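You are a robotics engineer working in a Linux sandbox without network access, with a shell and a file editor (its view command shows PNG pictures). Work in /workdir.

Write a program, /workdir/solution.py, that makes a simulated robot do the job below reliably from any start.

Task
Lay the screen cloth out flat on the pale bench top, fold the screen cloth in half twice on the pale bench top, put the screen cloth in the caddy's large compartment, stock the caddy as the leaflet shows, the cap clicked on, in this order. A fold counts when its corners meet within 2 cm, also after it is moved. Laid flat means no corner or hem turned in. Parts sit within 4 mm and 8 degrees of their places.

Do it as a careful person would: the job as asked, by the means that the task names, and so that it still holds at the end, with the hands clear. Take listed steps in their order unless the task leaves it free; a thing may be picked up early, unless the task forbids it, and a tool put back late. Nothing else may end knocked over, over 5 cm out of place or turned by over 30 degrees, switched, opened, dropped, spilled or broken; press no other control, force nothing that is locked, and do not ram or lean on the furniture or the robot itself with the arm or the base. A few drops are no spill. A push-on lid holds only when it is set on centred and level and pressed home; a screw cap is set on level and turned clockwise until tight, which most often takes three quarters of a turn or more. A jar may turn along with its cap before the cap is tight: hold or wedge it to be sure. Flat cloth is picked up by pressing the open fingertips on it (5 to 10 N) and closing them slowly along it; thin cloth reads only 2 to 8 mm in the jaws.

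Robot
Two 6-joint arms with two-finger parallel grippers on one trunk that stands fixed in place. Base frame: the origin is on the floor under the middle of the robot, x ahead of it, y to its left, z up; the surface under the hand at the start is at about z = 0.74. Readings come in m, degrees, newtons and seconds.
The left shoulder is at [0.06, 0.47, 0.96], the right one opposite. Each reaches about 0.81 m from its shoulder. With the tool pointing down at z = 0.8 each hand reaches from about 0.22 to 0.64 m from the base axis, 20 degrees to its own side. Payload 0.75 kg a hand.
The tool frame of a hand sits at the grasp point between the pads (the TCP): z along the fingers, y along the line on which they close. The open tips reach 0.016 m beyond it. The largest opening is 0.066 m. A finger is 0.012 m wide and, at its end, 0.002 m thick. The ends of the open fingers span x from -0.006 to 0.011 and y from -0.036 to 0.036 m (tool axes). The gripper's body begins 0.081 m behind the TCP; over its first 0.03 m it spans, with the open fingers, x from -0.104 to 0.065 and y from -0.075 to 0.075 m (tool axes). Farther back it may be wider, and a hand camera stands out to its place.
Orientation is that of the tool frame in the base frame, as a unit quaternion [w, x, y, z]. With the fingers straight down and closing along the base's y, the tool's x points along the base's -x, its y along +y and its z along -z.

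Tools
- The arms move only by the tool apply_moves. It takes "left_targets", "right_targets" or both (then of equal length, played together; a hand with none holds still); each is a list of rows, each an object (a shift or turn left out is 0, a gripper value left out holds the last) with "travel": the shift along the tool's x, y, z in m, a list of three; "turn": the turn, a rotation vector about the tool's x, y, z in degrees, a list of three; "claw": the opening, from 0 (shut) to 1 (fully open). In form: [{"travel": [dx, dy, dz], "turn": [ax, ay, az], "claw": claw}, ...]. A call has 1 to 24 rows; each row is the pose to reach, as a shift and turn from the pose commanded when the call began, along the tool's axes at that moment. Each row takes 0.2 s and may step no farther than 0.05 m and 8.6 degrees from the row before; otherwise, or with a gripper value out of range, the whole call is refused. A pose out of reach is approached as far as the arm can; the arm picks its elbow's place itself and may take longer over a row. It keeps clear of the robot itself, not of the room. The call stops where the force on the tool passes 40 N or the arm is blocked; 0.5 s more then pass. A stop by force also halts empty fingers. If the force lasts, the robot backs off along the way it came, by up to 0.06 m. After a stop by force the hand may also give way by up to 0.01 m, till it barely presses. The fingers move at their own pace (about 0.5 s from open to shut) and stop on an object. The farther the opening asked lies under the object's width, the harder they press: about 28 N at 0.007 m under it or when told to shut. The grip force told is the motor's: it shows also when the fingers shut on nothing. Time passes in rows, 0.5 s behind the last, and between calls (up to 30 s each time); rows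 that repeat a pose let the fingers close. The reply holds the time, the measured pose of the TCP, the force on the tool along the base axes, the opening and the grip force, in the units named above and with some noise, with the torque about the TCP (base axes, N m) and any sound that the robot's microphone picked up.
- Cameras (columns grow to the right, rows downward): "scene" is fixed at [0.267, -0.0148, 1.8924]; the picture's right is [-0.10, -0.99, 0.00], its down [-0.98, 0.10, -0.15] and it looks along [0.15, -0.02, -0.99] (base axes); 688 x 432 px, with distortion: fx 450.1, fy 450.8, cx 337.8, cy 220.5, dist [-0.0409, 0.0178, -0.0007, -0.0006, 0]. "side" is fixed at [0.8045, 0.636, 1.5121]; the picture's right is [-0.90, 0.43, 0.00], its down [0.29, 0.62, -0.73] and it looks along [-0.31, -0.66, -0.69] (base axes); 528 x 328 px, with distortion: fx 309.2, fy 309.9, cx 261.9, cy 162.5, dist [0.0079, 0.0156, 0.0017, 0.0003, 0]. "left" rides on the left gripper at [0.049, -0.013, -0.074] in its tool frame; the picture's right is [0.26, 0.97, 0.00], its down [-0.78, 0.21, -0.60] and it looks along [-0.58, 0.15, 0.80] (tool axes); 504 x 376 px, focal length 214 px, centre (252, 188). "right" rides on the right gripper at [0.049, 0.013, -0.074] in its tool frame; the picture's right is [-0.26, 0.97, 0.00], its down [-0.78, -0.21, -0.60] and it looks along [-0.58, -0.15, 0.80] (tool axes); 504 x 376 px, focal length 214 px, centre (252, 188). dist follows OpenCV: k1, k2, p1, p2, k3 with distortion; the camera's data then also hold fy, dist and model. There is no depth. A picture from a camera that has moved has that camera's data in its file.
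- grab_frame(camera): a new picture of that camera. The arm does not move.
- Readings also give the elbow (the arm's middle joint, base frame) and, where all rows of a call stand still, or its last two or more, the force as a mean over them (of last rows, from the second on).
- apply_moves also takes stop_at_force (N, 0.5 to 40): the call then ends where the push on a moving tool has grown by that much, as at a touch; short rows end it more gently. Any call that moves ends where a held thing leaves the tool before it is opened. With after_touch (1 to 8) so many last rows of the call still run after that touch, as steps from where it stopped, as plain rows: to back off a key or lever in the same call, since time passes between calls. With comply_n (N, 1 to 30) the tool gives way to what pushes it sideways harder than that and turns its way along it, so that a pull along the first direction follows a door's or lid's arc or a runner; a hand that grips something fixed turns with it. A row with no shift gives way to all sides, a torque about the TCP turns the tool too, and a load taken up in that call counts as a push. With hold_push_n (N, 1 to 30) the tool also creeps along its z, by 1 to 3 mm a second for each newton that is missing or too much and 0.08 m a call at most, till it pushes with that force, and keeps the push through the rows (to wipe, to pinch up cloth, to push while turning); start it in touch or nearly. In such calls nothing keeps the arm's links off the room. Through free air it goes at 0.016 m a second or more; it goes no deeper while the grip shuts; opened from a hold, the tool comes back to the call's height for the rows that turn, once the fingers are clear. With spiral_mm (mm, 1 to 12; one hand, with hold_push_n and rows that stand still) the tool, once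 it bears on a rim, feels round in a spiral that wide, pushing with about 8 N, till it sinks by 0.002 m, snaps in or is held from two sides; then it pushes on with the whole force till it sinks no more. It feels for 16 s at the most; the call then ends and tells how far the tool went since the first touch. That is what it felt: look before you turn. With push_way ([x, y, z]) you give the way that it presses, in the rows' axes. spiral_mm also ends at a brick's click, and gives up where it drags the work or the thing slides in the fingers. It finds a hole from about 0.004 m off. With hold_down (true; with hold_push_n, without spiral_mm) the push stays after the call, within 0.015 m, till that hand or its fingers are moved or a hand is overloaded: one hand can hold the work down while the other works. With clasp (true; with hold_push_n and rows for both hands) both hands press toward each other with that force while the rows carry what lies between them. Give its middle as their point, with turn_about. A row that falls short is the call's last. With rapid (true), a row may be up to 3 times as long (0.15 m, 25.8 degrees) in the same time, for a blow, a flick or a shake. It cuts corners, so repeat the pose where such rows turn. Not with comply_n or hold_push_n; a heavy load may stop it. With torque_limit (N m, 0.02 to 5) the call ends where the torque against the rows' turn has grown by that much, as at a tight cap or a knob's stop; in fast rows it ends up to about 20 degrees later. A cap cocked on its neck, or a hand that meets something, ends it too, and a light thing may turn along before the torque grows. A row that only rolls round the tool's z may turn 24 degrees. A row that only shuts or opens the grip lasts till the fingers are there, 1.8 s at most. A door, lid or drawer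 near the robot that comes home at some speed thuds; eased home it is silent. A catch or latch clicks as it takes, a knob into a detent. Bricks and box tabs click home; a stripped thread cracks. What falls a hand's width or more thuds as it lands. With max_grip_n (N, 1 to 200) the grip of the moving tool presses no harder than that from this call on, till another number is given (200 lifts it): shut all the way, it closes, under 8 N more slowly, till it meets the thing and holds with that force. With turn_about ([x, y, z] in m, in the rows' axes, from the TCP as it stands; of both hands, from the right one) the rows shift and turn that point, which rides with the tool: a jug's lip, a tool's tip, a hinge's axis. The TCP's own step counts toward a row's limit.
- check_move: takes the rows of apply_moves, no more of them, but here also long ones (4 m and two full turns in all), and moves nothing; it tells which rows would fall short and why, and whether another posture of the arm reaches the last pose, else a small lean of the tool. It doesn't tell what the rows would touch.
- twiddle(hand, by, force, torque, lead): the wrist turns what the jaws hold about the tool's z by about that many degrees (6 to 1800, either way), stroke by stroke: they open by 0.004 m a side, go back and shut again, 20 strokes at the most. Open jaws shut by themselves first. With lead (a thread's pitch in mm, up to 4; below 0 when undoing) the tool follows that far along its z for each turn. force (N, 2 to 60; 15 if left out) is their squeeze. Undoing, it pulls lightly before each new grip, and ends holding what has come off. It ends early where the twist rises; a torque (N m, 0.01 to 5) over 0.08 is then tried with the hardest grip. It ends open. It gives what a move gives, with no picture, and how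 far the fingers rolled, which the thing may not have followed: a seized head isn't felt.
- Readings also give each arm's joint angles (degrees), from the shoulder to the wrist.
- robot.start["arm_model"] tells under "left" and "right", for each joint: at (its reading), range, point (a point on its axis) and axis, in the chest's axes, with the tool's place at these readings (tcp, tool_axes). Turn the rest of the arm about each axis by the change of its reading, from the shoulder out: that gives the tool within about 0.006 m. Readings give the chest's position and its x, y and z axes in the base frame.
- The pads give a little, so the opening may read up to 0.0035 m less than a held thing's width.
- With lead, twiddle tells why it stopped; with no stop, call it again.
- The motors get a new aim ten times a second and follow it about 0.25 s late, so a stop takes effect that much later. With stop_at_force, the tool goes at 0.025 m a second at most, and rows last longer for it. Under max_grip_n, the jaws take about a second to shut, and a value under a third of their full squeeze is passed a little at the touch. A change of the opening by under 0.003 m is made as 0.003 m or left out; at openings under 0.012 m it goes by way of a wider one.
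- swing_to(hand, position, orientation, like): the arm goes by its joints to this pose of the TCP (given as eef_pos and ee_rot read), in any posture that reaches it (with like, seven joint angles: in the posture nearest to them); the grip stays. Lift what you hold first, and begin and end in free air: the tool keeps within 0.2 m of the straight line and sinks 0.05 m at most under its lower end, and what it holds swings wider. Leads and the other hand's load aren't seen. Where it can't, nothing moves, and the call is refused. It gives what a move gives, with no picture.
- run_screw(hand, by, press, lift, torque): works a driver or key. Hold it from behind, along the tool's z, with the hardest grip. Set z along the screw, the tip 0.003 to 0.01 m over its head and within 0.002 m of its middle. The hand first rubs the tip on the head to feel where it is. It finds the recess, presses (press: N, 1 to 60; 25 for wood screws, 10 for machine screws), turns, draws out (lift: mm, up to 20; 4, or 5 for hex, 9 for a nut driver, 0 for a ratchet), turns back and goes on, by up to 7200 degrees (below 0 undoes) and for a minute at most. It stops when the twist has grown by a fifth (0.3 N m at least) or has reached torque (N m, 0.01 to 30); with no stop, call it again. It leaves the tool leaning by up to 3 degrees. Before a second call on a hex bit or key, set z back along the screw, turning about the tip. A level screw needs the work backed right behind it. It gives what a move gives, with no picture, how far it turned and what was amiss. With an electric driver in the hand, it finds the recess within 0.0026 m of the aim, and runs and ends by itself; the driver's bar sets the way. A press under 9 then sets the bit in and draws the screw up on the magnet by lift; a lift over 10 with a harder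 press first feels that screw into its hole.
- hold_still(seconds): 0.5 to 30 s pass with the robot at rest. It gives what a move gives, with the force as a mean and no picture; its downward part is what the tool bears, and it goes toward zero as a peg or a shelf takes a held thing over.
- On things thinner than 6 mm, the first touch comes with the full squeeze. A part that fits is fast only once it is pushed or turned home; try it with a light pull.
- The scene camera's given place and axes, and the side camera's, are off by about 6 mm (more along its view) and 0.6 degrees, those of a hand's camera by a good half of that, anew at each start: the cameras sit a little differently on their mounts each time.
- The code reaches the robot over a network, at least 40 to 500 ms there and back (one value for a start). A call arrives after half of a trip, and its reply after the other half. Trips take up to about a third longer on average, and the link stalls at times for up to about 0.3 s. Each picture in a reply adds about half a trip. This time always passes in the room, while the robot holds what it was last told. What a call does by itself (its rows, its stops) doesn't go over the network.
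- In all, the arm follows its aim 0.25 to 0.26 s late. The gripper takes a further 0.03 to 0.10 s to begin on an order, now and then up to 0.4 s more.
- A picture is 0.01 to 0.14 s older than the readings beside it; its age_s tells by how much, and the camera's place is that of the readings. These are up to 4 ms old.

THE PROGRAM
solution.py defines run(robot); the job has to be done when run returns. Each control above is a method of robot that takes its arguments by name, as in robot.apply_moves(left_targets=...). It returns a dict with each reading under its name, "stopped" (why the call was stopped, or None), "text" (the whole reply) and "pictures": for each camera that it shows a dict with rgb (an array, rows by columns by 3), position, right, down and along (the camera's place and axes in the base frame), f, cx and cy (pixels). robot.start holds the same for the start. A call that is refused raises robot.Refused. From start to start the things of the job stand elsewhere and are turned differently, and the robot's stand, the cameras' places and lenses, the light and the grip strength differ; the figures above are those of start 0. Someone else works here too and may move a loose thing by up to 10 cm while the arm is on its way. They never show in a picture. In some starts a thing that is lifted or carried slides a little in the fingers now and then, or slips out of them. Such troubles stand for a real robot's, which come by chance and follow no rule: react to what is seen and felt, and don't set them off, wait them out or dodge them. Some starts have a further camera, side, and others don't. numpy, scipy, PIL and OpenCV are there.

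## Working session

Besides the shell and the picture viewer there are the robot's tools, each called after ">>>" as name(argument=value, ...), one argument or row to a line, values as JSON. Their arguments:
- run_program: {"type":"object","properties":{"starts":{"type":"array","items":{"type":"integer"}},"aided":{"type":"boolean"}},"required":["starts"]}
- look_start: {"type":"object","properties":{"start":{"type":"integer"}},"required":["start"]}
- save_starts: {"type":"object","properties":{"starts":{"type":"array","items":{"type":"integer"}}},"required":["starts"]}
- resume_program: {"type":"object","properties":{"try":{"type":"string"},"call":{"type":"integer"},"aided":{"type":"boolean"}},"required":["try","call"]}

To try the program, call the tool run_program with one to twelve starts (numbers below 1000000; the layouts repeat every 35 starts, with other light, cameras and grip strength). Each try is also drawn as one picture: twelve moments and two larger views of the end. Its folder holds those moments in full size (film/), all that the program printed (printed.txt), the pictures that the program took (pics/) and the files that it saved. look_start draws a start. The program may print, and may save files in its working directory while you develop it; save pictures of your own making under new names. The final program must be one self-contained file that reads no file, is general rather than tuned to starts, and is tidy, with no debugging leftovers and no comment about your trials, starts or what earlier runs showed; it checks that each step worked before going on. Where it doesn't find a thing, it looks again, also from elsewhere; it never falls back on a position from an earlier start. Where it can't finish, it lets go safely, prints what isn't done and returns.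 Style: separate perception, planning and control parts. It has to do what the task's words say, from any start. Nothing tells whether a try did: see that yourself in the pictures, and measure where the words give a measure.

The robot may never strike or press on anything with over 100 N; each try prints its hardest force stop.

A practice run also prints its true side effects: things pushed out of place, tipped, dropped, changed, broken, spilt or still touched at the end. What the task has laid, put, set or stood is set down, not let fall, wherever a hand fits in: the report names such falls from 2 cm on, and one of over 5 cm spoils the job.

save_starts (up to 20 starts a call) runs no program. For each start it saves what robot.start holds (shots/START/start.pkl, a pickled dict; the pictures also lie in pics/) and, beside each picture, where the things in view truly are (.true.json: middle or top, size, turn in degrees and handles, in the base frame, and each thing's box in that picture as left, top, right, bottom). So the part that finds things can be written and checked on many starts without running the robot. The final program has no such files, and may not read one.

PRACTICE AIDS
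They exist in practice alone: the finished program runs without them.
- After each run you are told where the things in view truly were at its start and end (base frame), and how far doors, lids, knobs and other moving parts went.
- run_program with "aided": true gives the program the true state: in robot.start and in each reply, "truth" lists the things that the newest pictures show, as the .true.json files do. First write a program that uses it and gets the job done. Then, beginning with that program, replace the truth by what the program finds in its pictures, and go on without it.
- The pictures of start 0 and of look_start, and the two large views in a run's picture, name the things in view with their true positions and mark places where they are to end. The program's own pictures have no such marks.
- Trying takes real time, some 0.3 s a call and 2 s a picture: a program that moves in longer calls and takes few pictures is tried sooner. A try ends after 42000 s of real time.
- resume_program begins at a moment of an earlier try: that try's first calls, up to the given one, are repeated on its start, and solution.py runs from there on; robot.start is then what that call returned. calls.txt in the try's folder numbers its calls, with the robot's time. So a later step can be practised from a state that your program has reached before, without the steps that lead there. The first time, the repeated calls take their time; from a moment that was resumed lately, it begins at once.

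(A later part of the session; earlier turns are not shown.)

>>> resume_program(
  try="047_start10",
  call=375,
  aided=true,
)

```text
start 10: the program ran to its end; ended at 919 s after 33 calls; force stops 0; side effects: screen cloth is still touched; picture: runs/048_start10/film.png
truly, at the start (base frame, m): screen cloth middle [0.474, 0.214, 0.756], its own corners [[0.576, 0.226, 0.75], [0.52, 0.238, 0.741], [0.42, 0.309, 0.741], [0.487, 0.138, 0.745]], 24% lying open; pale bench top top [0.645, -0.14, 0.74], turned 90.0 degrees; caddy's large compartment top [0.464, -0.435, 0.744], turned -90.0 degrees; screen cleaner middle [0.282, 0.184, 0.799], turned -47.0 degrees; dusting brush middle [0.343, 0.186, 0.8], turned -90.0 degrees; swab tube middle [0.377, 0.003, 0.785], turned 53.0 degrees; air bulb middle [0.323, 0.283, 0.805], turned 165.0 degrees; pump cap middle [0.426, 0.105, 0.755], turned -147.0 degrees; supplies tray middle [0.343, 0.181, 0.749], turned -90.0 degrees
truly, at the end (base frame, m): screen cloth middle [0.407, -0.127, 0.848], its own corners [[0.463, -0.115, 0.771], [0.46, -0.141, 0.774], [0.465, -0.141, 0.772], [0.465, -0.125, 0.768]], 8% lying open; pale bench top top [0.645, -0.14, 0.74], turned 90.0 degrees; caddy's large compartment top [0.464, -0.435, 0.744], turned -90.0 degrees; screen cleaner middle [0.282, 0.184, 0.799], turned -47.0 degrees; dusting brush middle [0.343, 0.186, 0.8], turned -90.0 degrees; swab tube middle [0.343, 0.416, 0.785], turned 98.0 degrees; air bulb middle [0.323, 0.283, 0.805], turned 165.0 degrees; pump cap middle [0.429, 0.416, 0.755], turned -28.0 degrees; caddy leaflet middle [0.788, -0.11, 0.873], turned -82.0 degrees; supplies tray middle [0.343, 0.181, 0.749], turned -90.0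 degrees; cleaning caddy middle [0.5, -0.435, 0.758], turned -90.0 degrees
```

```bash
cd /workdir/dev; sed -e "s/'left': ([^)]*), //" ../runs/048_start10/log.txt | cut -c1-175; python3 z.py 4 '048_start10/s*_l.jpg' '048_start10/s*_[abh]*_r.jpg'; python3 -c "
from PIL import Image
im=Image.open('/workdir/view/a.png'); im.resize((int(im.width*.75),int(im.height*.75))).save('/workdir/view/a.png')"
```

```text
[387 t892] a corners [[466, 17, 742], [460, -264, 745], [458, -268, 745], [465, 15, 741]] gaps [281, 285, 2, 4, 279, 283] open 0.46 top 0.779 
[387 t892] a {'right': (0.0034, [360.8, -128.0, 760.7])}
[390 t897] o0 corners [[466, 17, 742], [460, -264, 744], [458, -268, 745], [465, 15, 741]] gaps [281, 285, 2, 5, 279, 283] open 0.46 top 0.773 
[390 t897] o0 {'right': (0.0343, [385.4, -126.9, 746.9])}
[394 t901] b0 corners [[459, 5, 742], [457, -258, 744], [455, -259, 744], [460, 4, 741]] gaps [263, 264, 2, 2, 262, 263] open 0.41 top 0.788 
[394 t901] b0 {'right': (0.0034, [386.9, -126.8, 760.6])}
[397 t905] o1 corners [[459, 5, 742], [457, -258, 744], [455, -260, 744], [460, 5, 741]] gaps [263, 265, 1, 3, 263, 265] open 0.42 top 0.782 
[397 t905] o1 {'right': (0.0354, [410.9, -126.9, 746.7])}
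[401 t910] b1 corners [[462, -1, 742], [462, -249, 744], [460, -250, 744], [463, -1, 741]] gaps [248, 249, 1, 2, 248, 249] open 0.4 top 0.794 
[401 t910] b1 {'right': (0.0034, [412.6, -125.9, 761.0])}
[402 t912] CHECKPOINT mid real 3026
[405 t914] h6 corners [[468, -23, 742], [468, -226, 744], [466, -227, 744], [469, -24, 741]] gaps [203, 204, 2, 2, 202, 203] open 0.33 top 0.832 
[405 t914] h6 {'right': (0.0034, [411.1, -127.7, 800.2])}
[408 t918] h16 corners [[463, -115, 771], [461, -141, 774], [465, -140, 771], [464, -124, 768]] gaps [26, 25, 10, 5, 18, 16] open 0.08 top 0.928 
[408 t918] h16 {'right': (0.0034, [411.6, -128.7, 898.6])}
```

View /workdir/view/a.png

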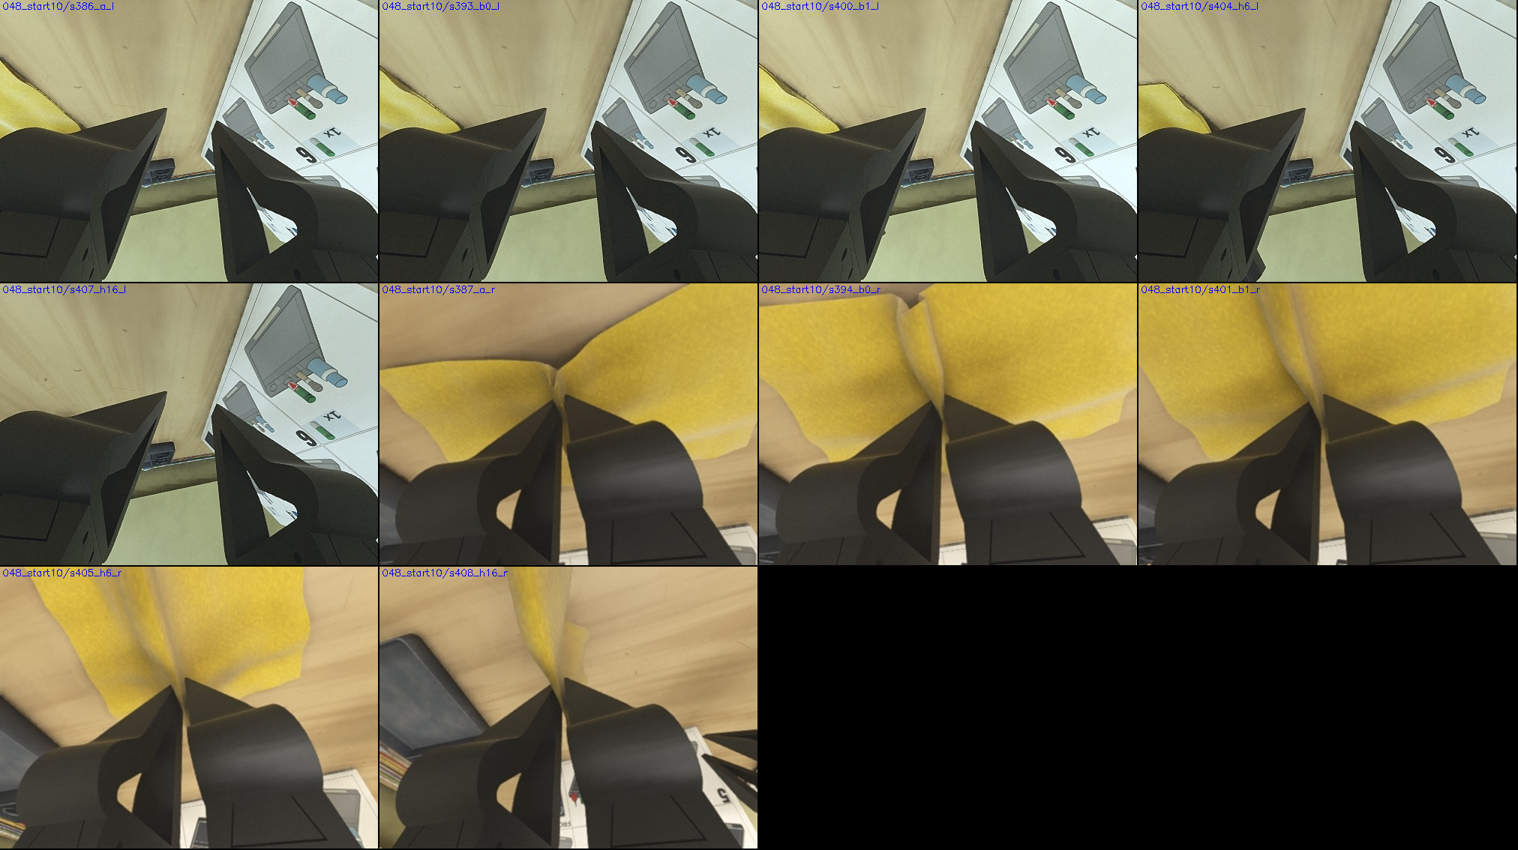

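```bash
cd /workdir; python3 - <<'E'
p='src/31_plan_hands.py'; s=open(p).read()
s=s.replace('''def reaching(errors, tip, yaw, tilt=0.0):
    """A pose with the fingers tilted towards the heading yaw, and leaning outwards no more than they must; or None."""
    radial = rot_z(heading(tip - SHOULDER[errors.side]))
    axes = radial.T @ hand_axes(yaw, tilt)''','''def reaching(errors, tip, yaw, tilt=0.0, roll=0.0):
    """A pose with the fingers tilted towards the heading yaw and rolled to the right of it,
    and leaning outwards no more than they must; or None."""
    radial = rot_z(heading(tip - SHOULDER[errors.side]))
    axes = radial.T @ hand_axes(yaw, tilt) @ rot_x(roll)''')
s=s.replace('"""Poses for rows of x, y, z, yaw and tilt; None if one is out of reach."""','"""Poses for rows of x, y, z, yaw, tilt and perhaps roll; None if one is out of reach."""')
open(p,'w').write(s)
E
cd dev; cat >> eh.py <<'E'
def shut(rig,s,opening,rows): rig.play({s:resting_rows(rig.arms[s].goal,rows+3)},{s:np.linspace(opening,0,rows+1)[1:]})
def go(rig,s,keys): follow(rig,{s:hand_path(rig.errors[s],filled_in(keys))})
def inch(rig,s,O,u,steps=(0.022,0.048,0.074),bias=0.0):
    yaw=heading(u); O=O+bias*direction(yaw+90)
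    g=Pinch(O+steps[0]*u,yaw,0,0.05); come_down(rig,{s:g}); bear_down(rig,[s],4.0); shut(rig,s,0.05,10); lift_off(rig,[s],0.02)
    for d in steps[1:]:
        rig.grip({s:0.035},rows=3); g=Pinch(O+d*u,yaw,0,0.035); rig.move(s,g.above(0.007),speed=0.06); shut(rig,s,0.035,6); rig.move(s,g.above(0.02),speed=0.06)
        log('inch',rig.arms[s].width)
    return g
def book_lay(rig,s,g,end,yaw,hang,roll,floor=0.0,last=0.012,over=0.035):
    K=trail_keys(end,yaw-90,hang,yaw,0,0,last=last); K[:,2]+=floor; K[2,5]=-roll*0.6; K[3,5]=-roll; z=BENCH_Z+floor+hang+over
    go(rig,s,[[*g.key(0.02),0],[*g.place,z,g.yaw,0,0],[*K[0,:2],z,yaw,0,0]]); see(rig,'hang',['scene']); go(rig,s,[[*K[0,:2],z,yaw,0,0],*K])
def inspect(rig,tag,place,yaw):
    rig.move('right',Pose.with_tip(at_height(place+0.04*direction(yaw),BENCH_Z+0.085),hand_axes(yaw,0)),opening=0.066); see(rig,tag,['right'])
E
cat > e41.py <<'E'
def run(robot):
    rig=begin(robot,'047_start10/half.pkl')
    try:
        bench=Bench(rig.look('scene',2)); O,u=fold_middle(bench.cloth,rig.extra['towards']); s='right'; A=rig.arms[s]
        g=inch(rig,s,O,u); end=np.array([0.42,-0.18]); book_lay(rig,s,g,end,0,0.128,0,last=0.01); see(rig,'laid',['right'])
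        release(rig,[s]); inspect(rig,'free',end+[0,0.04],0); look_at_cloth(rig,bench)
        g=Pinch(end,0,0,0.06); rig.travel({s:g.hovering(A.errors)},openings={s:0.06}); rig.move(s,g.above(0.02),g.above(0.005)); see(rig,'down',['right'])
        shut(rig,s,0.06,10); rig.move(s,g.above(0.02)); see(rig,'re',['right'])
        c=bench.caddy.place(COMPARTMENT.middle); book_lay(rig,s,g,c+[0,-0.047],bench.caddy.yaw,0.128,30,floor=0.004,last=0.014,over=0.05); see(rig,'in',['right'])
        rig.grip({s:LET_GO},rows=2); rig.move(s,A.goal.shifted(-0.06*A.goal.axes[:,2])); inspect(rig,'end',c,0); look_at_cloth(rig,bench)
    except Exception: log(traceback.format_exc())
    log('real',time.time()-T0)
E
python3 build.py dbg.py eh.py e41.py
```

```text
(no output)
```

>>> resume_program(
  try="047_start10",
  call=375,
  aided=true,
)

```text
start 10: the program ran to its end; ended at 956 s after 47 calls; force stops 0; side effects: none; picture: runs/049_start10/film.png
truly, at the start (base frame, m): screen cloth middle [0.474, 0.214, 0.756], its own corners [[0.576, 0.226, 0.75], [0.52, 0.238, 0.741], [0.42, 0.309, 0.741], [0.487, 0.138, 0.745]], 24% lying open; pale bench top top [0.645, -0.14, 0.74], turned 90.0 degrees; caddy's large compartment top [0.464, -0.435, 0.744], turned -90.0 degrees; screen cleaner middle [0.282, 0.184, 0.799], turned -47.0 degrees; dusting brush middle [0.343, 0.186, 0.8], turned -90.0 degrees; swab tube middle [0.377, 0.003, 0.785], turned 53.0 degrees; air bulb middle [0.323, 0.283, 0.805], turned 165.0 degrees; pump cap middle [0.426, 0.105, 0.755], turned -147.0 degrees; supplies tray middle [0.343, 0.181, 0.749], turned -90.0 degrees
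truly, at the end (base frame, m): screen cloth middle [0.455, -0.436, 0.749], its own corners [[0.519, -0.361, 0.754], [0.516, -0.366, 0.745], [0.519, -0.363, 0.746], [0.517, -0.362, 0.748]], 25% lying open; pale bench top top [0.645, -0.14, 0.74], turned 90.0 degrees; caddy's large compartment top [0.464, -0.435, 0.744], turned -90.0 degrees; screen cleaner middle [0.282, 0.184, 0.799], turned -47.0 degrees; dusting brush middle [0.343, 0.186, 0.8], turned -90.0 degrees; swab tube middle [0.343, 0.416, 0.785], turned 98.0 degrees; air bulb middle [0.323, 0.283, 0.805], turned 165.0 degrees; pump cap middle [0.429, 0.416, 0.755], turned -28.0 degrees; supplies tray middle [0.343, 0.181, 0.749], turned -90.0 degrees
```

```bash
cd /workdir/dev; sed -e "s/'left': ([^)]*), //" ../runs/049_start10/log.txt | cut -c1-175; python3 z.py 4 '049_start10/s*_r.jpg' '049_start10/c*.pkl'; python3 -c "
from PIL import Image
im=Image.open('/workdir/view/a.png'); im.resize((int(im.width*.75),int(im.height*.75))).save('/workdir/view/a.png')"
```

```text
[388 t894] inch 0.0031
[392 t902] inch 0.0031
[394 t904] hang corners [[457, -20, 774], [464, -47, 780], [464, -47, 776], [463, -33, 774]] gaps [29, 28, 14, 4, 15, 14] open 0.08 top 0.93 
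[394 t904] hang {'right': (0.0031, [417.3, -13.7, 903.7])}
[396 t908] laid corners [[471, -53, 747], [481, -75, 745], [477, -60, 741], [474, -56, 741]] gaps [24, 11, 7, 16, 21, 5] open 0.23 top 0.782 
[396 t908] laid {'right': (0.0031, [417.9, -177.6, 751.7])}
[400 t913] free corners [[471, -53, 746], [481, -75, 745], [477, -60, 741], [474, -56, 741]] gaps [24, 10, 7, 16, 21, 5] open 0.26 top 0.761 
[400 t913] free {'right': (0.066, [460.2, -141.1, 826.2])}
[404 t920] f0 corners [[471, -53, 746], [481, -75, 745], [477, -60, 741], [474, -56, 741]] gaps [24, 10, 7, 16, 21, 5] open 0.26 top 0.761 
[404 t920] f0 area 0.252 sides [137.3, 140.4, 145.8, 148.3] bulge [3.1, 4.2, 3.3, 6.4] miss [4.5, 3.3, 5.4, 1.8] 
[407 t931] down corners [[471, -53, 747], [481, -75, 745], [477, -60, 741], [474, -56, 741]] gaps [24, 11, 7, 16, 21, 5] open 0.26 top 0.761 
[407 t931] down {'right': (0.0598, [418.7, -182.0, 744.5])}
[410 t936] re corners [[475, -64, 747], [483, -78, 745], [478, -66, 742], [478, -66, 743]] gaps [16, 6, 5, 13, 13, 1] open 0.22 top 0.789 
[410 t936] re {'right': (0.0034, [419.7, -182.6, 762.1])}
[412 t939] hang corners [[508, -296, 802], [508, -333, 798], [505, -318, 798], [510, -307, 801]] gaps [37, 23, 11, 15, 26, 12] open 0.1 top 0.946 
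[412 t939] hang {'right': (0.0034, [459.9, -319.7, 923.5])}
[414 t942] in corners [[519, -364, 753], [515, -366, 745], [518, -364, 746], [517, -365, 748]] gaps [9, 7, 5, 4, 4, 2] open 0.24 top 0.778 
[414 t942] in {'right': (0.0034, [460.7, -487.9, 758.0])}
[418 t948] end corners [[519, -361, 754], [516, -366, 745], [519, -363, 746], [517, -362, 748]] gaps [11, 8, 6, 4, 5, 3] open 0.25 top 0.765 
[418 t948] end {'right': (0.066, [500.6, -438.9, 825.0])}
[422 t955] f1 corners [[519, -361, 754], [516, -366, 745], [519, -363, 746], [517, -362, 748]] gaps [11, 8, 6, 4, 5, 3] open 0.25 top 0.765 
[422 t955] f1 area 0.250 sides [142.0, 144.7, 138.1, 142.5] bulge [3.3, 6.3, 4.5, 3.4] miss [2.4, 5.5, 5.1, 2.1] 
[422 t955] real 392.4511194229126
```

View /workdir/view/a.png

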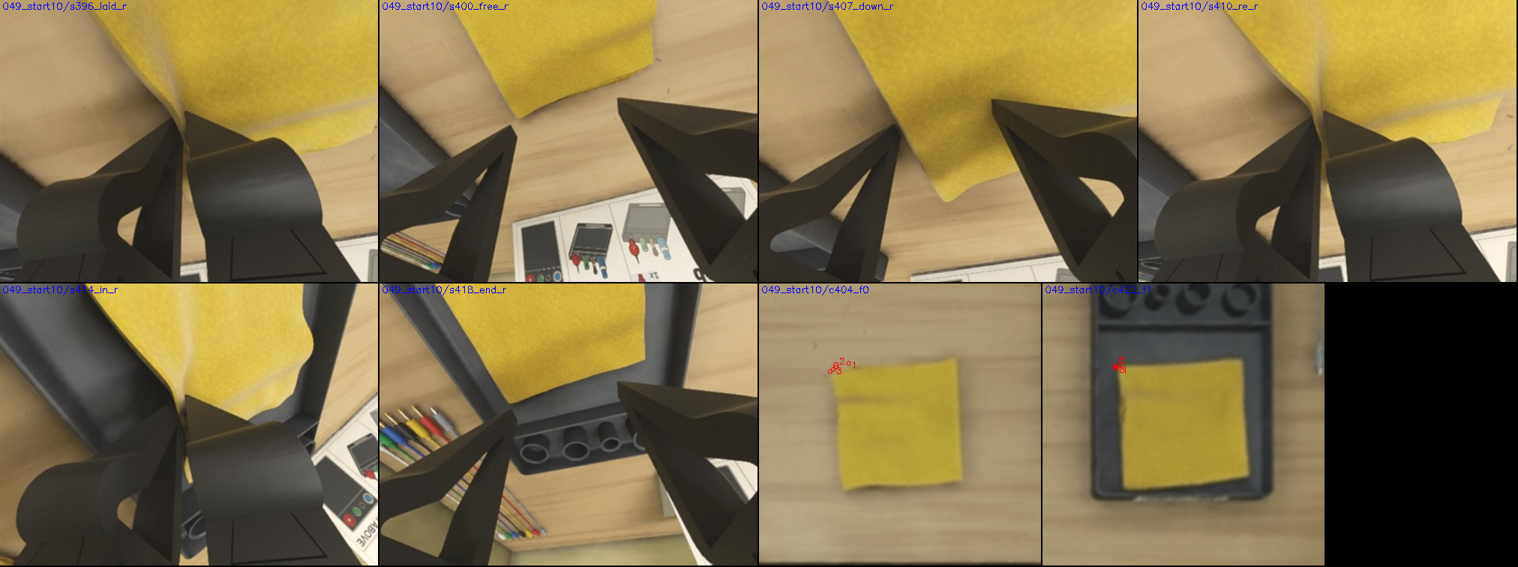

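```bash
cd /workdir; python3 - <<'E'
def sub(p,*pairs):
    s=open(p).read()
    for a,b in pairs:
        assert s.count(a)==1,(p,a,s.count(a)); s=s.replace(a,b)
    open(p,'w').write(s)
s=open('src/31_plan_hands.py').read()
a=s.index('def trail(hang'); b=s.index('def room_at'); c=s.index('def lay_sites')
s=s[:a]+s[b:c]+'''def paying_out(hang, end=0.008, drag=0.0):
    """Ways back from the end, and heights, along which a hanging cloth first grazes the bench and is then paid out.
    With drag it is drawn along for longer, which sweeps its lower corners out behind it."""
    return [(hang + 0.04 + 2 * drag, hang + 0.012), (hang - 0.025 + drag, hang - 0.02),
            (0.42 * hang + drag / 2, max(0.55 * hang, end + 0.03)), (0.0, end)]


@dataclass
class Trail:
    """How a hanging cloth is to be laid down behind the fingertips."""
    steps: list             # the fingertips' ways back from the end, and their heights
    shape: list             # the cloth's outline about the end: ahead, to the left
    ways: dict              # the headings in which the fingertips may travel, each with a cost
    near: tuple = None      # where the end should be, if that matters

    def keys(self, end, way, *rest):
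        return np.array([[*(end - back * direction(way)), BENCH_Z + height, *rest] for back, height in self.steps])

    def sites(self, bench, sides, gap=0.0):
        """Costs, ends and headings, best first."""
        grid = Grid(bench.place(0.02, 0.84), bench.place(0.42, 0.26), 0.0125)
        ends, sites = grid.xy.reshape(-1, 2), []
        outline = resampled(np.array(self.shape), 0.03)
        astray = 0 if self.near is None else (length(ends - self.near) / 0.08) ** 2
        for way, cost in self.ways.items():
            room = room_at(bench, ends[:, None] + outline @ rot_z(way)[:2, :2].T).min(1)
            cost = cost + astray + (np.maximum(0.022 - room, 0) / 0.012) ** 2
            for side, (back, height) in itertools.product(sides, (self.steps[0], (0, 0.008))):
                tips = ends - back * direction(way) + [0, -MIRROR[side] * gap / 2] @ rot_z(wrap(way, 180))[:2, :2].T
                lean = np.maximum(lean_to_reach(side, at_height(tips, BENCH_Z + height)), 0)
                cost = cost + (lean / (25 if back == 0 else 60)) ** 2 + 50 * (lean > (42 if back == 0 else 90))
                cost = cost + (np.maximum(tips[:, 0] - bench.corner[0] - 0.44, 0) / 0.01) ** 2 + (np.maximum(0.23 - tips[:, 0], 0) / 0.02) ** 2
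            sites += [(cost[i], ends[i], way) for i in np.argsort(cost)[:40:5]]
        return sorted(sites, key=lambda site: site[0])
'''
open('src/31_plan_hands.py','w').write(s)
sub('src/31_plan_hands.py',
('''    opening: float = PINCH_OPENING

''','''    opening: float = PINCH_OPENING
    floor: float = BENCH_Z

'''),
('''    cost: float = 0.0

    def above(self, height):
        """The pose with the fingertips' lowest edge so high over the bench."""
        lowest = 0.005 * abs(np.sin(np.radians(self.tilt)))
        return Pose.with_tip(at_height(self.place, BENCH_Z + height + lowest), hand_axes(self.yaw, self.tilt))

    def key(self, height):
        return [*self.place, BENCH_Z + height, self.yaw, self.tilt]
''','''    cost: float = 0.0
    floor: float = BENCH_Z

    def above(self, height, roll=0.0):
        """The pose with the fingertips' lowest edge so high over the floor."""
        lowest = 0.005 * abs(np.sin(np.radians(self.tilt)))
        return Pose.with_tip(at_height(self.place, self.floor + height + lowest), hand_axes(self.yaw, self.tilt) @ rot_x(roll))

    def key(self, height):
        return [*self.place, self.floor + height, self.yaw, self.tilt]
'''),
('''            option = Pinch(spot.place, yaw, tilt, spot.opening, (off / 40) ** 2 + (tilt / 35) ** 2 + ((yaw - radial) / 200) ** 2)
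''','''            cost = (off / 40) ** 2 + (tilt / 35) ** 2 + ((yaw - radial) / 200) ** 2
            option = Pinch(spot.place, yaw, tilt, spot.opening, cost, spot.floor)
'''))
sub('src/33_plan_cloth.py',
('''def plan_bar_lay(errors, bench, key, twists, hang, ways, shape, ending=((0, 0.008),), nearest=0.23):
    """Paths that take a cloth that hangs from two hands down to the bench, and their heading; None if there are none.
    The ending lists ways ahead and heights from the end of the trail on."""
    best = np.inf, None
    for cost, end, way in lay_sites(bench, SIDES, key[4], hang, ways, shape, nearest)[:30]:
        keys = trail_keys(end, way, hang, wrap(way, 180) - 90, key[4], last=ending[0][1])
        keys = np.array([*keys, *([*(end + ahead * direction(way)), BENCH_Z + height, *keys[0, 3:]] for ahead, height in ending[1:])])
''','''def plan_bar_lay(errors, bench, key, twists, trail):
    """Paths that take a cloth that hangs from two hands down to the bench, and their heading; None if there are none."""
    best = np.inf, None
    for cost, end, way in trail.sites(bench, SIDES, key[4])[:30]:
        keys = trail.keys(end, way, wrap(way, 180) - 90, key[4])
'''),
('''    hang = 0.385
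    for _, side, grip in sorted(options, key=lambda option: option[0]):
        ways = {-MIRROR[side] * way: ((way - 70) / 25) ** 2 for way in range(30, 101, 10)}
        for _, end, way in lay_sites(bench, [side], 0, hang, ways, [(0.02, 0), (-0.25, 0.07), (-hang, 0), (-0.25, -0.07)])[:12]:
''','''    for spot, side in itertools.product(inner_spots(bench) if not options else (), SIDES):
        options += [(grip.cost, side, grip) for grip in pinches(errors[side], spot, solids)[:1]]
    hang = 0.385
    for _, side, grip in sorted(options, key=lambda option: option[0]):
        trail = Trail(paying_out(hang, 0.012), [(0.02, 0), (-0.25, 0.07), (-hang, 0), (-0.25, -0.07)],
                      {-MIRROR[side] * way: ((way - 70) / 25) ** 2 for way in range(30, 101, 10)})
        for _, end, way in trail.sites(bench, [side])[:12]:
'''),
("keys = trail_keys(end, way, hang, yaw, 0, last=0.012)","keys = trail.keys(end, way, yaw, 0)"),
('''def plan_one_hand(''','''def inner_spots(bench):
    """Spots well inside a cloth whose tips no hand can get at; they may lie in the caddy or on the tray."""
    cloth = bench.cloth
    places = np.vstack([cloth.middle, (cloth.middle + cloth.points[::len(cloth.points) // 6]) / 2])
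    return [Spot(place, 0, 90, 0.045, BENCH_Z + 2 * LINING * (bench.floor_at(place) > BENCH_Z))
            for place in places[(cloth.depth(places) > 0.015) & (bench.floor_at(places) > 0)]]


def plan_one_hand('''))
sub('src/63_cloth_jobs.py',
("key, twists, hang, ways, sheet_shape(key[4], hang)))","key, twists, Trail(paying_out(hang), sheet_shape(key[4], hang), ways)))"),
('''    ending = [(0, flap + 0.017), (0, flap + 0.008), (-back, 0.008), (-back, 0.002)]
    ahead = lay_down(rig, plan_bar_lay(rig.errors, bench, key, twists, hang, ways, shape, ending))''',
'''    steps = paying_out(hang, flap + 0.017) + [(0, flap + 0.008), (back, 0.008), (back, 0.002)]
    ahead = lay_down(rig, plan_bar_lay(rig.errors, bench, key, twists, Trail(steps, shape, ways)))'''),
('''    """Work on the cloth till it lies flat."""
    last_held, mishaps = np.zeros((0, 2)), 0
    look_at_cloth(rig, bench)
    for _ in range(attempts):
        if lies_flat(bench.cloth) and lies_clear(bench):''','''    """Work on the cloth till it lies flat where the hands can fold it."""
    last_held, mishaps = np.zeros((0, 2)), 0
    for _ in range(attempts):
        if lies_flat(bench.cloth) and lies_clear(bench) and plan_first_fold(rig.errors, bench):'''))
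sub('src/51_cloth_skills.py',
('''def resting_rows(pose, count):
    """Rows that all but stand still, so that the fingers move at the rows' pace."""
    return [pose.shifted(UP * 0.0002 * (row % 2)) for row in range(count)]
''','''def close_slowly(rig, grips):
    """Shut the fingers over rows that all but stand still, so that they move at the rows' pace."""
    rows = max(8, round(max(grip.opening for grip in grips.values()) / 0.0055))
    rig.play({side: [rig.arms[side].goal.shifted(UP * 0.0002 * (row % 2)) for row in range(rows + 3)] for side in grips},
             {side: np.linspace(grip.opening, 0, rows + 1)[1:] for side, grip in grips.items()})


def check_hold(rig, sides, least=CLOTH_HELD):
    log('hold', [rig.arms[side].width for side in sides])  #D
    if any(rig.arms[side].width < least for side in sides):
        raise Mishap("the fingers have not caught the cloth")
'''),
('''LET_GO = 0.032 ''','''FOUR_LAYERS = 0.0024              # and more than this with a ridge of the doubled cloth between them
LET_GO = 0.032 '''),
('''def come_down(rig, grips):''','''def come_down(rig, grips, heights=(0.012, 0.007, 0.003, 0.001), roll=0.0):'''),
("[grip.above(height) for height in (0.012, 0.007, 0.003, 0.001)]","[grip.above(height, roll) for height in heights]"),
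("def pinch(rig, grips, force=6.0, rows=8):","def pinch(rig, grips, force=6.0, lift=0.035):"),
('''    rig.play({side: resting_rows(rig.arms[side].goal, rows + 3) for side in grips},
             {side: np.linspace(grip.opening, 0, rows + 1)[1:] for side, grip in grips.items()})
''','''    close_slowly(rig, grips)
'''),
('''    lift_off(rig, grips)
    if any(rig.arms[side].width < CLOTH_HELD for side in grips):
        raise Mishap("the fingers have not caught the cloth")
''','''    lift_off(rig, grips, lift)
    check_hold(rig, grips)


def crease(rig, side, grips):
    """Pinch the doubled cloth at its fold, where both layers rise, and work that ridge inwards grip by grip."""
    pinch(rig, {side: grips[0]}, 4.0, SPINE_LIFT)
    for grip in grips[1:]:
        rig.grip({side: grip.opening})
        rig.move(side, grip.above(0.007), speed=0.06)
        close_slowly(rig, {side: grip})
        rig.move(side, grip.above(SPINE_LIFT), speed=0.06)
    check_hold(rig, [side], FOUR_LAYERS)


def scoop(rig, side, grip, roll):
    """Take the folded cloth by its spine: the outer finger skims the bench and turns the spine up against the other."""
    come_down(rig, {side: grip}, (0.013, 0.009, 0.006, 0.005), roll)
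    close_slowly(rig, {side: grip})
    log('scooped', mm(rig.arms[side].pose.tip - grip.above(0).tip))  #D
    rig.move(side, grip.above(SPINE_LIFT), speed=0.06)
    check_hold(rig, [side], FOUR_LAYERS)
'''))
sub('src/22_cloth_view.py',
('''def see_cloth(''','''def lies_folded(cloth, folds):
    """Whether the outline is that of the square folded in half so often; a layer that is out of line widens it."""
    over = cloth.box() - np.array([CLOTH_SIDE / 2, CLOTH_SIDE / folds])
    return (over.max() < 0.014 and over.min() > -0.018 and cloth.share > 0.88 / 2 ** folds
            and cloth.depth(cloth.full_corners()).min() > -0.012)


def see_cloth('''),
('''    def stretch(self, index''','''    def box(self):
        """The width and the length of the smallest box round the outline."""
        return np.sort(cv2.minAreaRect(self.points.astype(np.float32) * 1000)[1]) / 1000

    def stretch(self, index'''),
('''    def full_corners(self):''','''    def side_facing(self, way):
        """The middle of the side that faces a direction, and the way in from there."""
        frame = self.frame()
        sides = [((frame[k] + frame[k - 1]) / 2, direction(heading(frame[k] - frame[k - 1]) + 90)) for k in range(4)]
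        return min(sides, key=lambda side: side[1] @ way)

    def full_corners(self):'''))
sub('src/24_bench.py',
('''        self.tray = self.caddy = self.cloth = None
''','''        self.tray = self.caddy = self.cloth = None
        self.fold_faces = None                              # the direction from the cloth's middle to its last fold
'''),
('''    def seat(self, part):''','''    def compartment(self):
        return replace(COMPARTMENT, middle=self.caddy.place(COMPARTMENT.middle), yaw=self.caddy.yaw)

    def seat(self, part):'''))
E
cat > src/34_plan_folds.py <<'E'


# ======================================================================================
# Planning: folding the cloth and taking it to the caddy
#
# For each fold the cloth is lifted by the line on which it is to fold, so that the
# halves hang side by side, and is laid down trailing. The half that comes to lie
# underneath ends a little short, so the line is set off towards the other half.
# ======================================================================================

TUNE.update(b1=0.004, b2=0.003, drag=0.03)
FOLD_HANG = 0.129                 # how far the cloth hangs below the fingertips when it is held by a fold
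SPINE_LIFT = 0.02


def plan_first_fold(errors, bench):
    """Pinches at the two ends of a middle line of the flat cloth, paths that lay it down doubled, and their heading."""
    frame, solids, options = bench.cloth.frame(), bench.solids(), []
    middles = (frame + np.roll(frame, 1, 0)) / 2
    for ends in middles[[[0, 2], [2, 0], [1, 3], [3, 1]]]:
        along = unit(ends[1] - ends[0])
        upper = direction(heading(along) + 90)
        spots = [Spot(end + 0.014 * way + TUNE['b1'] * upper, heading(along), 0, 0.04) for end, way in zip(ends, (along, -along))]
        options += itertools.islice(pinch_pairs(errors, spots, solids), 4)
    for grips in sorted(options, key=lambda grips: sum(grip.cost for grip in grips.values())):
        key, twists = bar_between(grips, 0.035)
        top = np.r_[key[:2], BENCH_Z + FOLD_HANG + 0.045, key[3:]]
        rising = bar_paths(errors, [key, top], twists)
        trail = Trail(paying_out(FOLD_HANG, 0.01, TUNE['drag']), sheet_shape(key[4], 0.15), TOWARDS, (0.31, -0.1))
        if paths_clear(rising, solids) and (lay := plan_bar_lay(errors, bench, top, twists, trail)):
            return grips, {side: rising[side] + lay[0][side] for side in SIDES}, lay[1]
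    return None


def spine_path(errors, grip, steps, end, way, clear, roll=0.0):
    """A path for a hand that holds the cloth by its spine: up till the cloth hangs clear by so much, and down by some steps
    towards the heading way. With a roll the spine is tipped forwards at the end, so that it falls flat."""
    yaw = grip.yaw + wrap(way + 90 - grip.yaw, 180)
    keys = Trail(steps, [], {}).keys(end, way, yaw, grip.tilt, 0)
    keys[-2:, 5] = np.array([0.6, 1.0]) * roll * np.sign(wrap(way - yaw))
    top = [*grip.key(FOLD_HANG + clear), 0]
    return hand_path(errors, filled_in([[*grip.key(SPINE_LIFT), 0], top, [*keys[0, :2], top[2], *keys[0, 3:]], *keys]))


def plan_spine_lay(errors, bench, grip):
    """Paths that lay the cloth, held by its spine, on the bench with the spine towards the caddy; and their heading."""
    steps = paying_out(FOLD_HANG, 0.01, TUNE['drag'])
    trail = Trail(steps, sheet_shape(CLOTH_SIDE / 2, steps[0][0], 0.06), {way: ((way + 90) / 20) ** 2 for way in range(-120, -59, 10)},
                  (bench.corner[0] + 0.15, -0.2))
    for _, end, way in trail.sites(bench, [errors.side])[:12]:
        paths = {errors.side: spine_path(errors, grip, steps, end, way, 0.035)}
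        if paths_clear(paths, bench.solids()):
            log('spine lay', mm(grip.place), round(grip.yaw), grip.tilt, mm(end), way)  #D
            return paths, way
    return None


def plan_second_fold(errors, bench):
    """Grips from the middle of the first fold inwards, paths that lay the cloth down from the last, and their heading."""
    middle, inward = bench.cloth.side_facing(bench.fold_faces)
    upper = direction(wrap(heading(inward), 180) + 90)
    places = [middle + way * inward + TUNE['b2'] * upper for way in (0.022, 0.049, 0.076)]
    for last in pinches(errors, Spot(places[-1], heading(inward), 0), bench.solids()):
        grips = [replace(last, place=places[0], opening=0.05), replace(last, place=places[1]), last]
        if grips[0].possible(errors, bench.solids()) and (lay := plan_spine_lay(errors, bench, last)):
            return grips, *lay
    return None


def spine_grips(errors, bench):
    """The ways to take the folded cloth by the middle of its spine, each with the roll that lowers the outer finger."""
    middle, inward = bench.cloth.side_facing(bench.fold_faces)
    spot = Spot(middle + 0.02 * inward, heading(inward) + 90, 0, 0.06)
    return [(grip, 4 * np.sign(wrap(grip.yaw - heading(inward)))) for grip in pinches(errors, spot, bench.solids())]


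def plan_carry(errors, bench):
    """A grip on the spine, its roll, and paths that lay the folded cloth in the middle of the compartment."""
    box = bench.compartment()
    way = box.yaw - 90
    steps = np.add(paying_out(FOLD_HANG, 0.014), [0, LINING])
    for grip, roll in spine_grips(errors, bench):
        paths = {errors.side: spine_path(errors, grip, steps, box.place((0.005, -0.047)), way, 0.05, 30)}
        if paths_clear(paths, bench.solids()):
            return grip, roll, paths
    return None
E
cat > src/64_fold_jobs.py <<'E'


# ======================================================================================
# The job: folding the cloth and putting it in the caddy
# ======================================================================================

def needed(plan):
    if plan is None:
        raise Mishap("no hand can get at the cloth where it has to be taken")
    return plan


def fold_once(rig, bench):
    grips, paths, way = needed(plan_first_fold(rig.errors, bench))
    pinch(rig, grips)
    follow(rig, paths)
    release(rig, SIDES)
    bench.fold_faces = direction(way)


def fold_again(rig, bench):
    grips, paths, way = needed(plan_second_fold(rig.errors["right"], bench))
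    crease(rig, "right", grips)
    follow(rig, paths)
    release(rig, ["right"])
    bench.fold_faces = direction(way)


def put_in_caddy(rig, bench):
    grip, roll, paths = needed(plan_carry(rig.errors["right"], bench))
    scoop(rig, "right", grip, roll)
    follow(rig, paths)
    rig.grip({"right": LET_GO}, rows=2)
    rig.withdraw("right")


def lies_in_caddy(bench):
    return lies_folded(bench.cloth, 2) and bench.compartment().beside(bench.cloth.points).max() < 0.004


CLOTH_STEPS = [     # what is to be done, how, and what shows that it is done
    ("lay the cloth out flat", lay_flat, lambda bench: lies_flat(bench.cloth)),
    ("fold it in half", fold_once, lambda bench: lies_folded(bench.cloth, 1)),
    ("fold it in half again", fold_again, lambda bench: lies_folded(bench.cloth, 2) and lies_clear(bench)),
    ("put it in the caddy", put_in_caddy, lies_in_caddy)]


def put_cloth_away(rig, bench, done):
    """Go through the steps on the cloth, noting them in a list. A step that fails is tried again
    if the cloth still lies as before; otherwise the work on the cloth begins anew."""
    look_at_cloth(rig, bench)
    failures = in_a_row = 0
    while len(done) < len(CLOTH_STEPS):
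        name, step, shows = CLOTH_STEPS[len(done)]
        try:
            step(rig, bench)
            look_at_cloth(rig, bench)
            log('STEP', name, shows(bench), mm(bench.cloth.box()))  #D
            if not shows(bench):
                raise Mishap("the cloth does not lie as it should")
            done.append(name)
            in_a_row = 0
            stage_hook(rig, bench, len(done))  #D
        except Mishap as mishap:
            log('MISHAP', name, mishap)  #D
            put_down_anyhow(rig, bench)
            look_at_cloth(rig, bench)
            failures, in_a_row = failures + 1, in_a_row + 1
            if failures > 9:
                raise Trouble(mishap)
            if done and (in_a_row > 2 or not CLOTH_STEPS[len(done) - 1][2](bench)):
                done.clear()
E
cat >> dev/dbg.py <<'E'
def stage_hook(rig,bench,k): checkpoint(rig,'st%d_%d'%(k,rig.robot.n+1),faces=bench.fold_faces)
E
grep -n -A6 "^def drawn_back" src/*.py
cat > dev/a24.py <<'E'
from a23 import *
lib.log=lambda *a:print('   ',*a)
for st in (1,8,9,10,11,13,16):
    f=[x for x in files('046') if 'start%d/'%st in x][-1]
    b,V,d=loadc(f); t=time.time(); P=plan_first_fold(ERR,b)
    L,R=(P[1][s][-1].tip[:2] for s in SIDES); u=unit(R-L); n=direction(heading(u)+90); L=L-0.014*u-0.012*n; R=R+0.014*u-0.012*n
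    b.cloth=Outline(np.array([L,R,R+0.147*n,L+0.147*n])); b.fold_faces=-n; Q=plan_second_fold(ERR['right'],b)
    e=Q[1]['right'][-1].tip[:2]; w=direction(Q[2]); v=direction(Q[2]+90); b.cloth=Outline(np.array([e+a*w+c*v for a,c in((.02,.07),(-.125,.07),(-.125,-.07),(.02,-.07))])); b.fold_faces=w
    C=plan_carry(ERR['right'],b); print(st,C and (C[0].yaw,C[1],lib.mm(C[0].above(0.005,C[1]).point([[0,.03,.0155],[0,-.03,.0155]]))),'%.1f'%(time.time()-t))
for f in files('047')+files('049'):
    b,V,d=loadc(f); print(f[-22:],lib.mm(b.cloth.box()),lies_folded(b.cloth,1),lies_folded(b.cloth,2),lib.mm(b.cloth.side_facing([0,-1])[0]),lib.mm(b.compartment().beside(b.cloth.points).max()))
print(plan_one_hand(ERR,b,np.zeros((0,2)),0)[0], plan_two_hands(ERR,b,np.zeros((0,2))))
E
cd dev; python3 build.py dbg.py t3.py; python3 a24.py
```

```text
src/32_plan_parts.py:30:def drawn_back(pose, z=SAFE_Z - 0.012):
src/32_plan_parts.py-31-    """The pose from which the hand comes in along its fingers, with its tips above all that stands near."""
src/32_plan_parts.py-32-    shift = pose.axes[:, 2] * max(z - pose.tip[2], 0.04) / min(pose.axes[2, 2], -0.5)
src/32_plan_parts.py-33-    return pose.shifted(np.minimum(shift, [0.02, 1, 1]))
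src/32_plan_parts.py-34-
src/32_plan_parts.py-35-
src/32_plan_parts.py-36-def grasp_cost(errors, pose, opening, solids, cloth):Traceback (most recent call last):
  File "/workdir/dev/a24.py", line 5, in <module>
    b,V,d=loadc(f); t=time.time(); P=plan_first_fold(ERR,b)
                                     ~~~~~~~~~~~~~~~^^^^^^^
  File "/workdir/dev/lib.py", line 1976, in plan_first_fold
    if paths_clear(rising, solids) and (lay := plan_bar_lay(errors, bench, top, twists, trail)):
                                               ~~~~~~~~~~~~^^^^^^^^^^^^^^^^^^^^^^^^^^^^^^^^^^^
  File "/workdir/dev/lib.py", line 1812, in plan_bar_lay
    log('site', mm(end), way, 'hang', hang, 'cost %.1f' % cost)  #D
                                      ^^^^
NameError: name 'hang' is not defined. Did you mean: 'range'?
```

```bash
cd /workdir; sed -i "s/, 'hang', hang, 'cost/, 'cost/" src/33_plan_cloth.py
cat > dev/ed.py <<'E'
def sub(p,*pairs):
    p='/workdir/'+p; s=open(p).read()
    for a,b in pairs:
        assert s.count(a)==1,(p,a,s.count(a)); s=s.replace(a,b)
    open(p,'w').write(s)
E
cd dev; python3 - <<'E'
from ed import *
sub('src/64_fold_jobs.py',('''    rig.grip({"right": LET_GO}, rows=2)
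    rig.withdraw("right")
''','''    slip_out(rig, "right")
'''))
sub('src/51_cloth_skills.py',('''def put_down_anyhow(''','''def slip_out(rig, side):
    """Let go with a slanted hand: draw the lower finger out from under the cloth before lifting."""
    rig.grip({side: LET_GO}, rows=2)
    out = rig.arms[side].goal.shifted(-0.05 * rig.arms[side].goal.axes[:, 2])
    rig.move(side, out, out.shifted(UP * (SAFE_Z - out.tip[2])))


def put_down_anyhow('''))
E
python3 build.py dbg.py t3.py; python3 a24.py
```

```text
    site [357, -89] 180 cost 0.6
    spine lay [422, -85] 0 0.0 [445, -201] -90
1 (np.float64(-7.105427357601002e-15), np.float64(-4.0), [[449, -171, 747], [449, -231, 743]]) 0.6
    site [305, -166] 180 cost 0.9
    spine lay [370, -163] 0 0.0 [343, -253] -90
8 (np.float64(1.4210854715202004e-14), np.float64(-4.0), [[346, -223, 747], [346, -283, 743]]) 0.6
    site [301, -137] 180 cost 0.4
    spine lay [366, -134] 0 0.0 [389, -224] -90
9 (np.float64(-7.105427357601002e-15), np.float64(-4.0), [[392, -194, 747], [392, -254, 743]]) 0.6
    site [299, -114] 180 cost 0.2
    spine lay [364, -111] 0 0.0 [387, -201] -90
10 (np.float64(2.1316282072803006e-14), np.float64(-4.0), [[391, -171, 747], [391, -231, 743]]) 0.6
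    site [303, -89] 180 cost 0.1
    spine lay [367, -85] 0 0.0 [391, -201] -90
11 (np.float64(-1.4210854715202004e-14), np.float64(-4.0), [[394, -171, 747], [394, -231, 743]]) 0.6
    site [297, -183] 180 cost 1.5
    spine lay [361, -180] 0 0.0 [435, -208] -100
13 (np.float64(-9.999999999999908), np.float64(-4.0), [[444, -179, 747], [433, -238, 743]]) 0.6
    site [303, -178] 180 cost 1.3
    spine lay [367, -175] 0 0.0 [416, -203] -100
16 (np.float64(-9.999999999999964), np.float64(-4.0), [[425, -174, 747], [414, -233, 743]]) 0.6
47_start10/c358_f0.pkl [299, 299] False False [455, -281] 362
47_start10/c374_f1.pkl [149, 300] True False [411, -274] 360
47_start10/c390_f2.pkl [148, 188] False False [454, -240] 257
49_start10/c404_f0.pkl [152, 153] False True [411, -210] 280
49_start10/c422_f1.pkl [150, 151] False True [455, -518] -10
    strip right [488, -470] 0 0.0 [462, -289] -60.0
    pairs [(6.9, [525, -511], [374, -374]), (7.9, [517, -370], [388, -518]), (13.0, [374, -374], [388, -518])] best 7.0
{'right': Pinch(place=array([ 0.48795414, -0.46954424]), yaw=np.float64(-4.558853294867049e-15), tilt=0.0, opening=0.045, cost=np.float64(9.308086492015648e-08), floor=np.float64(0.748))} None
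```

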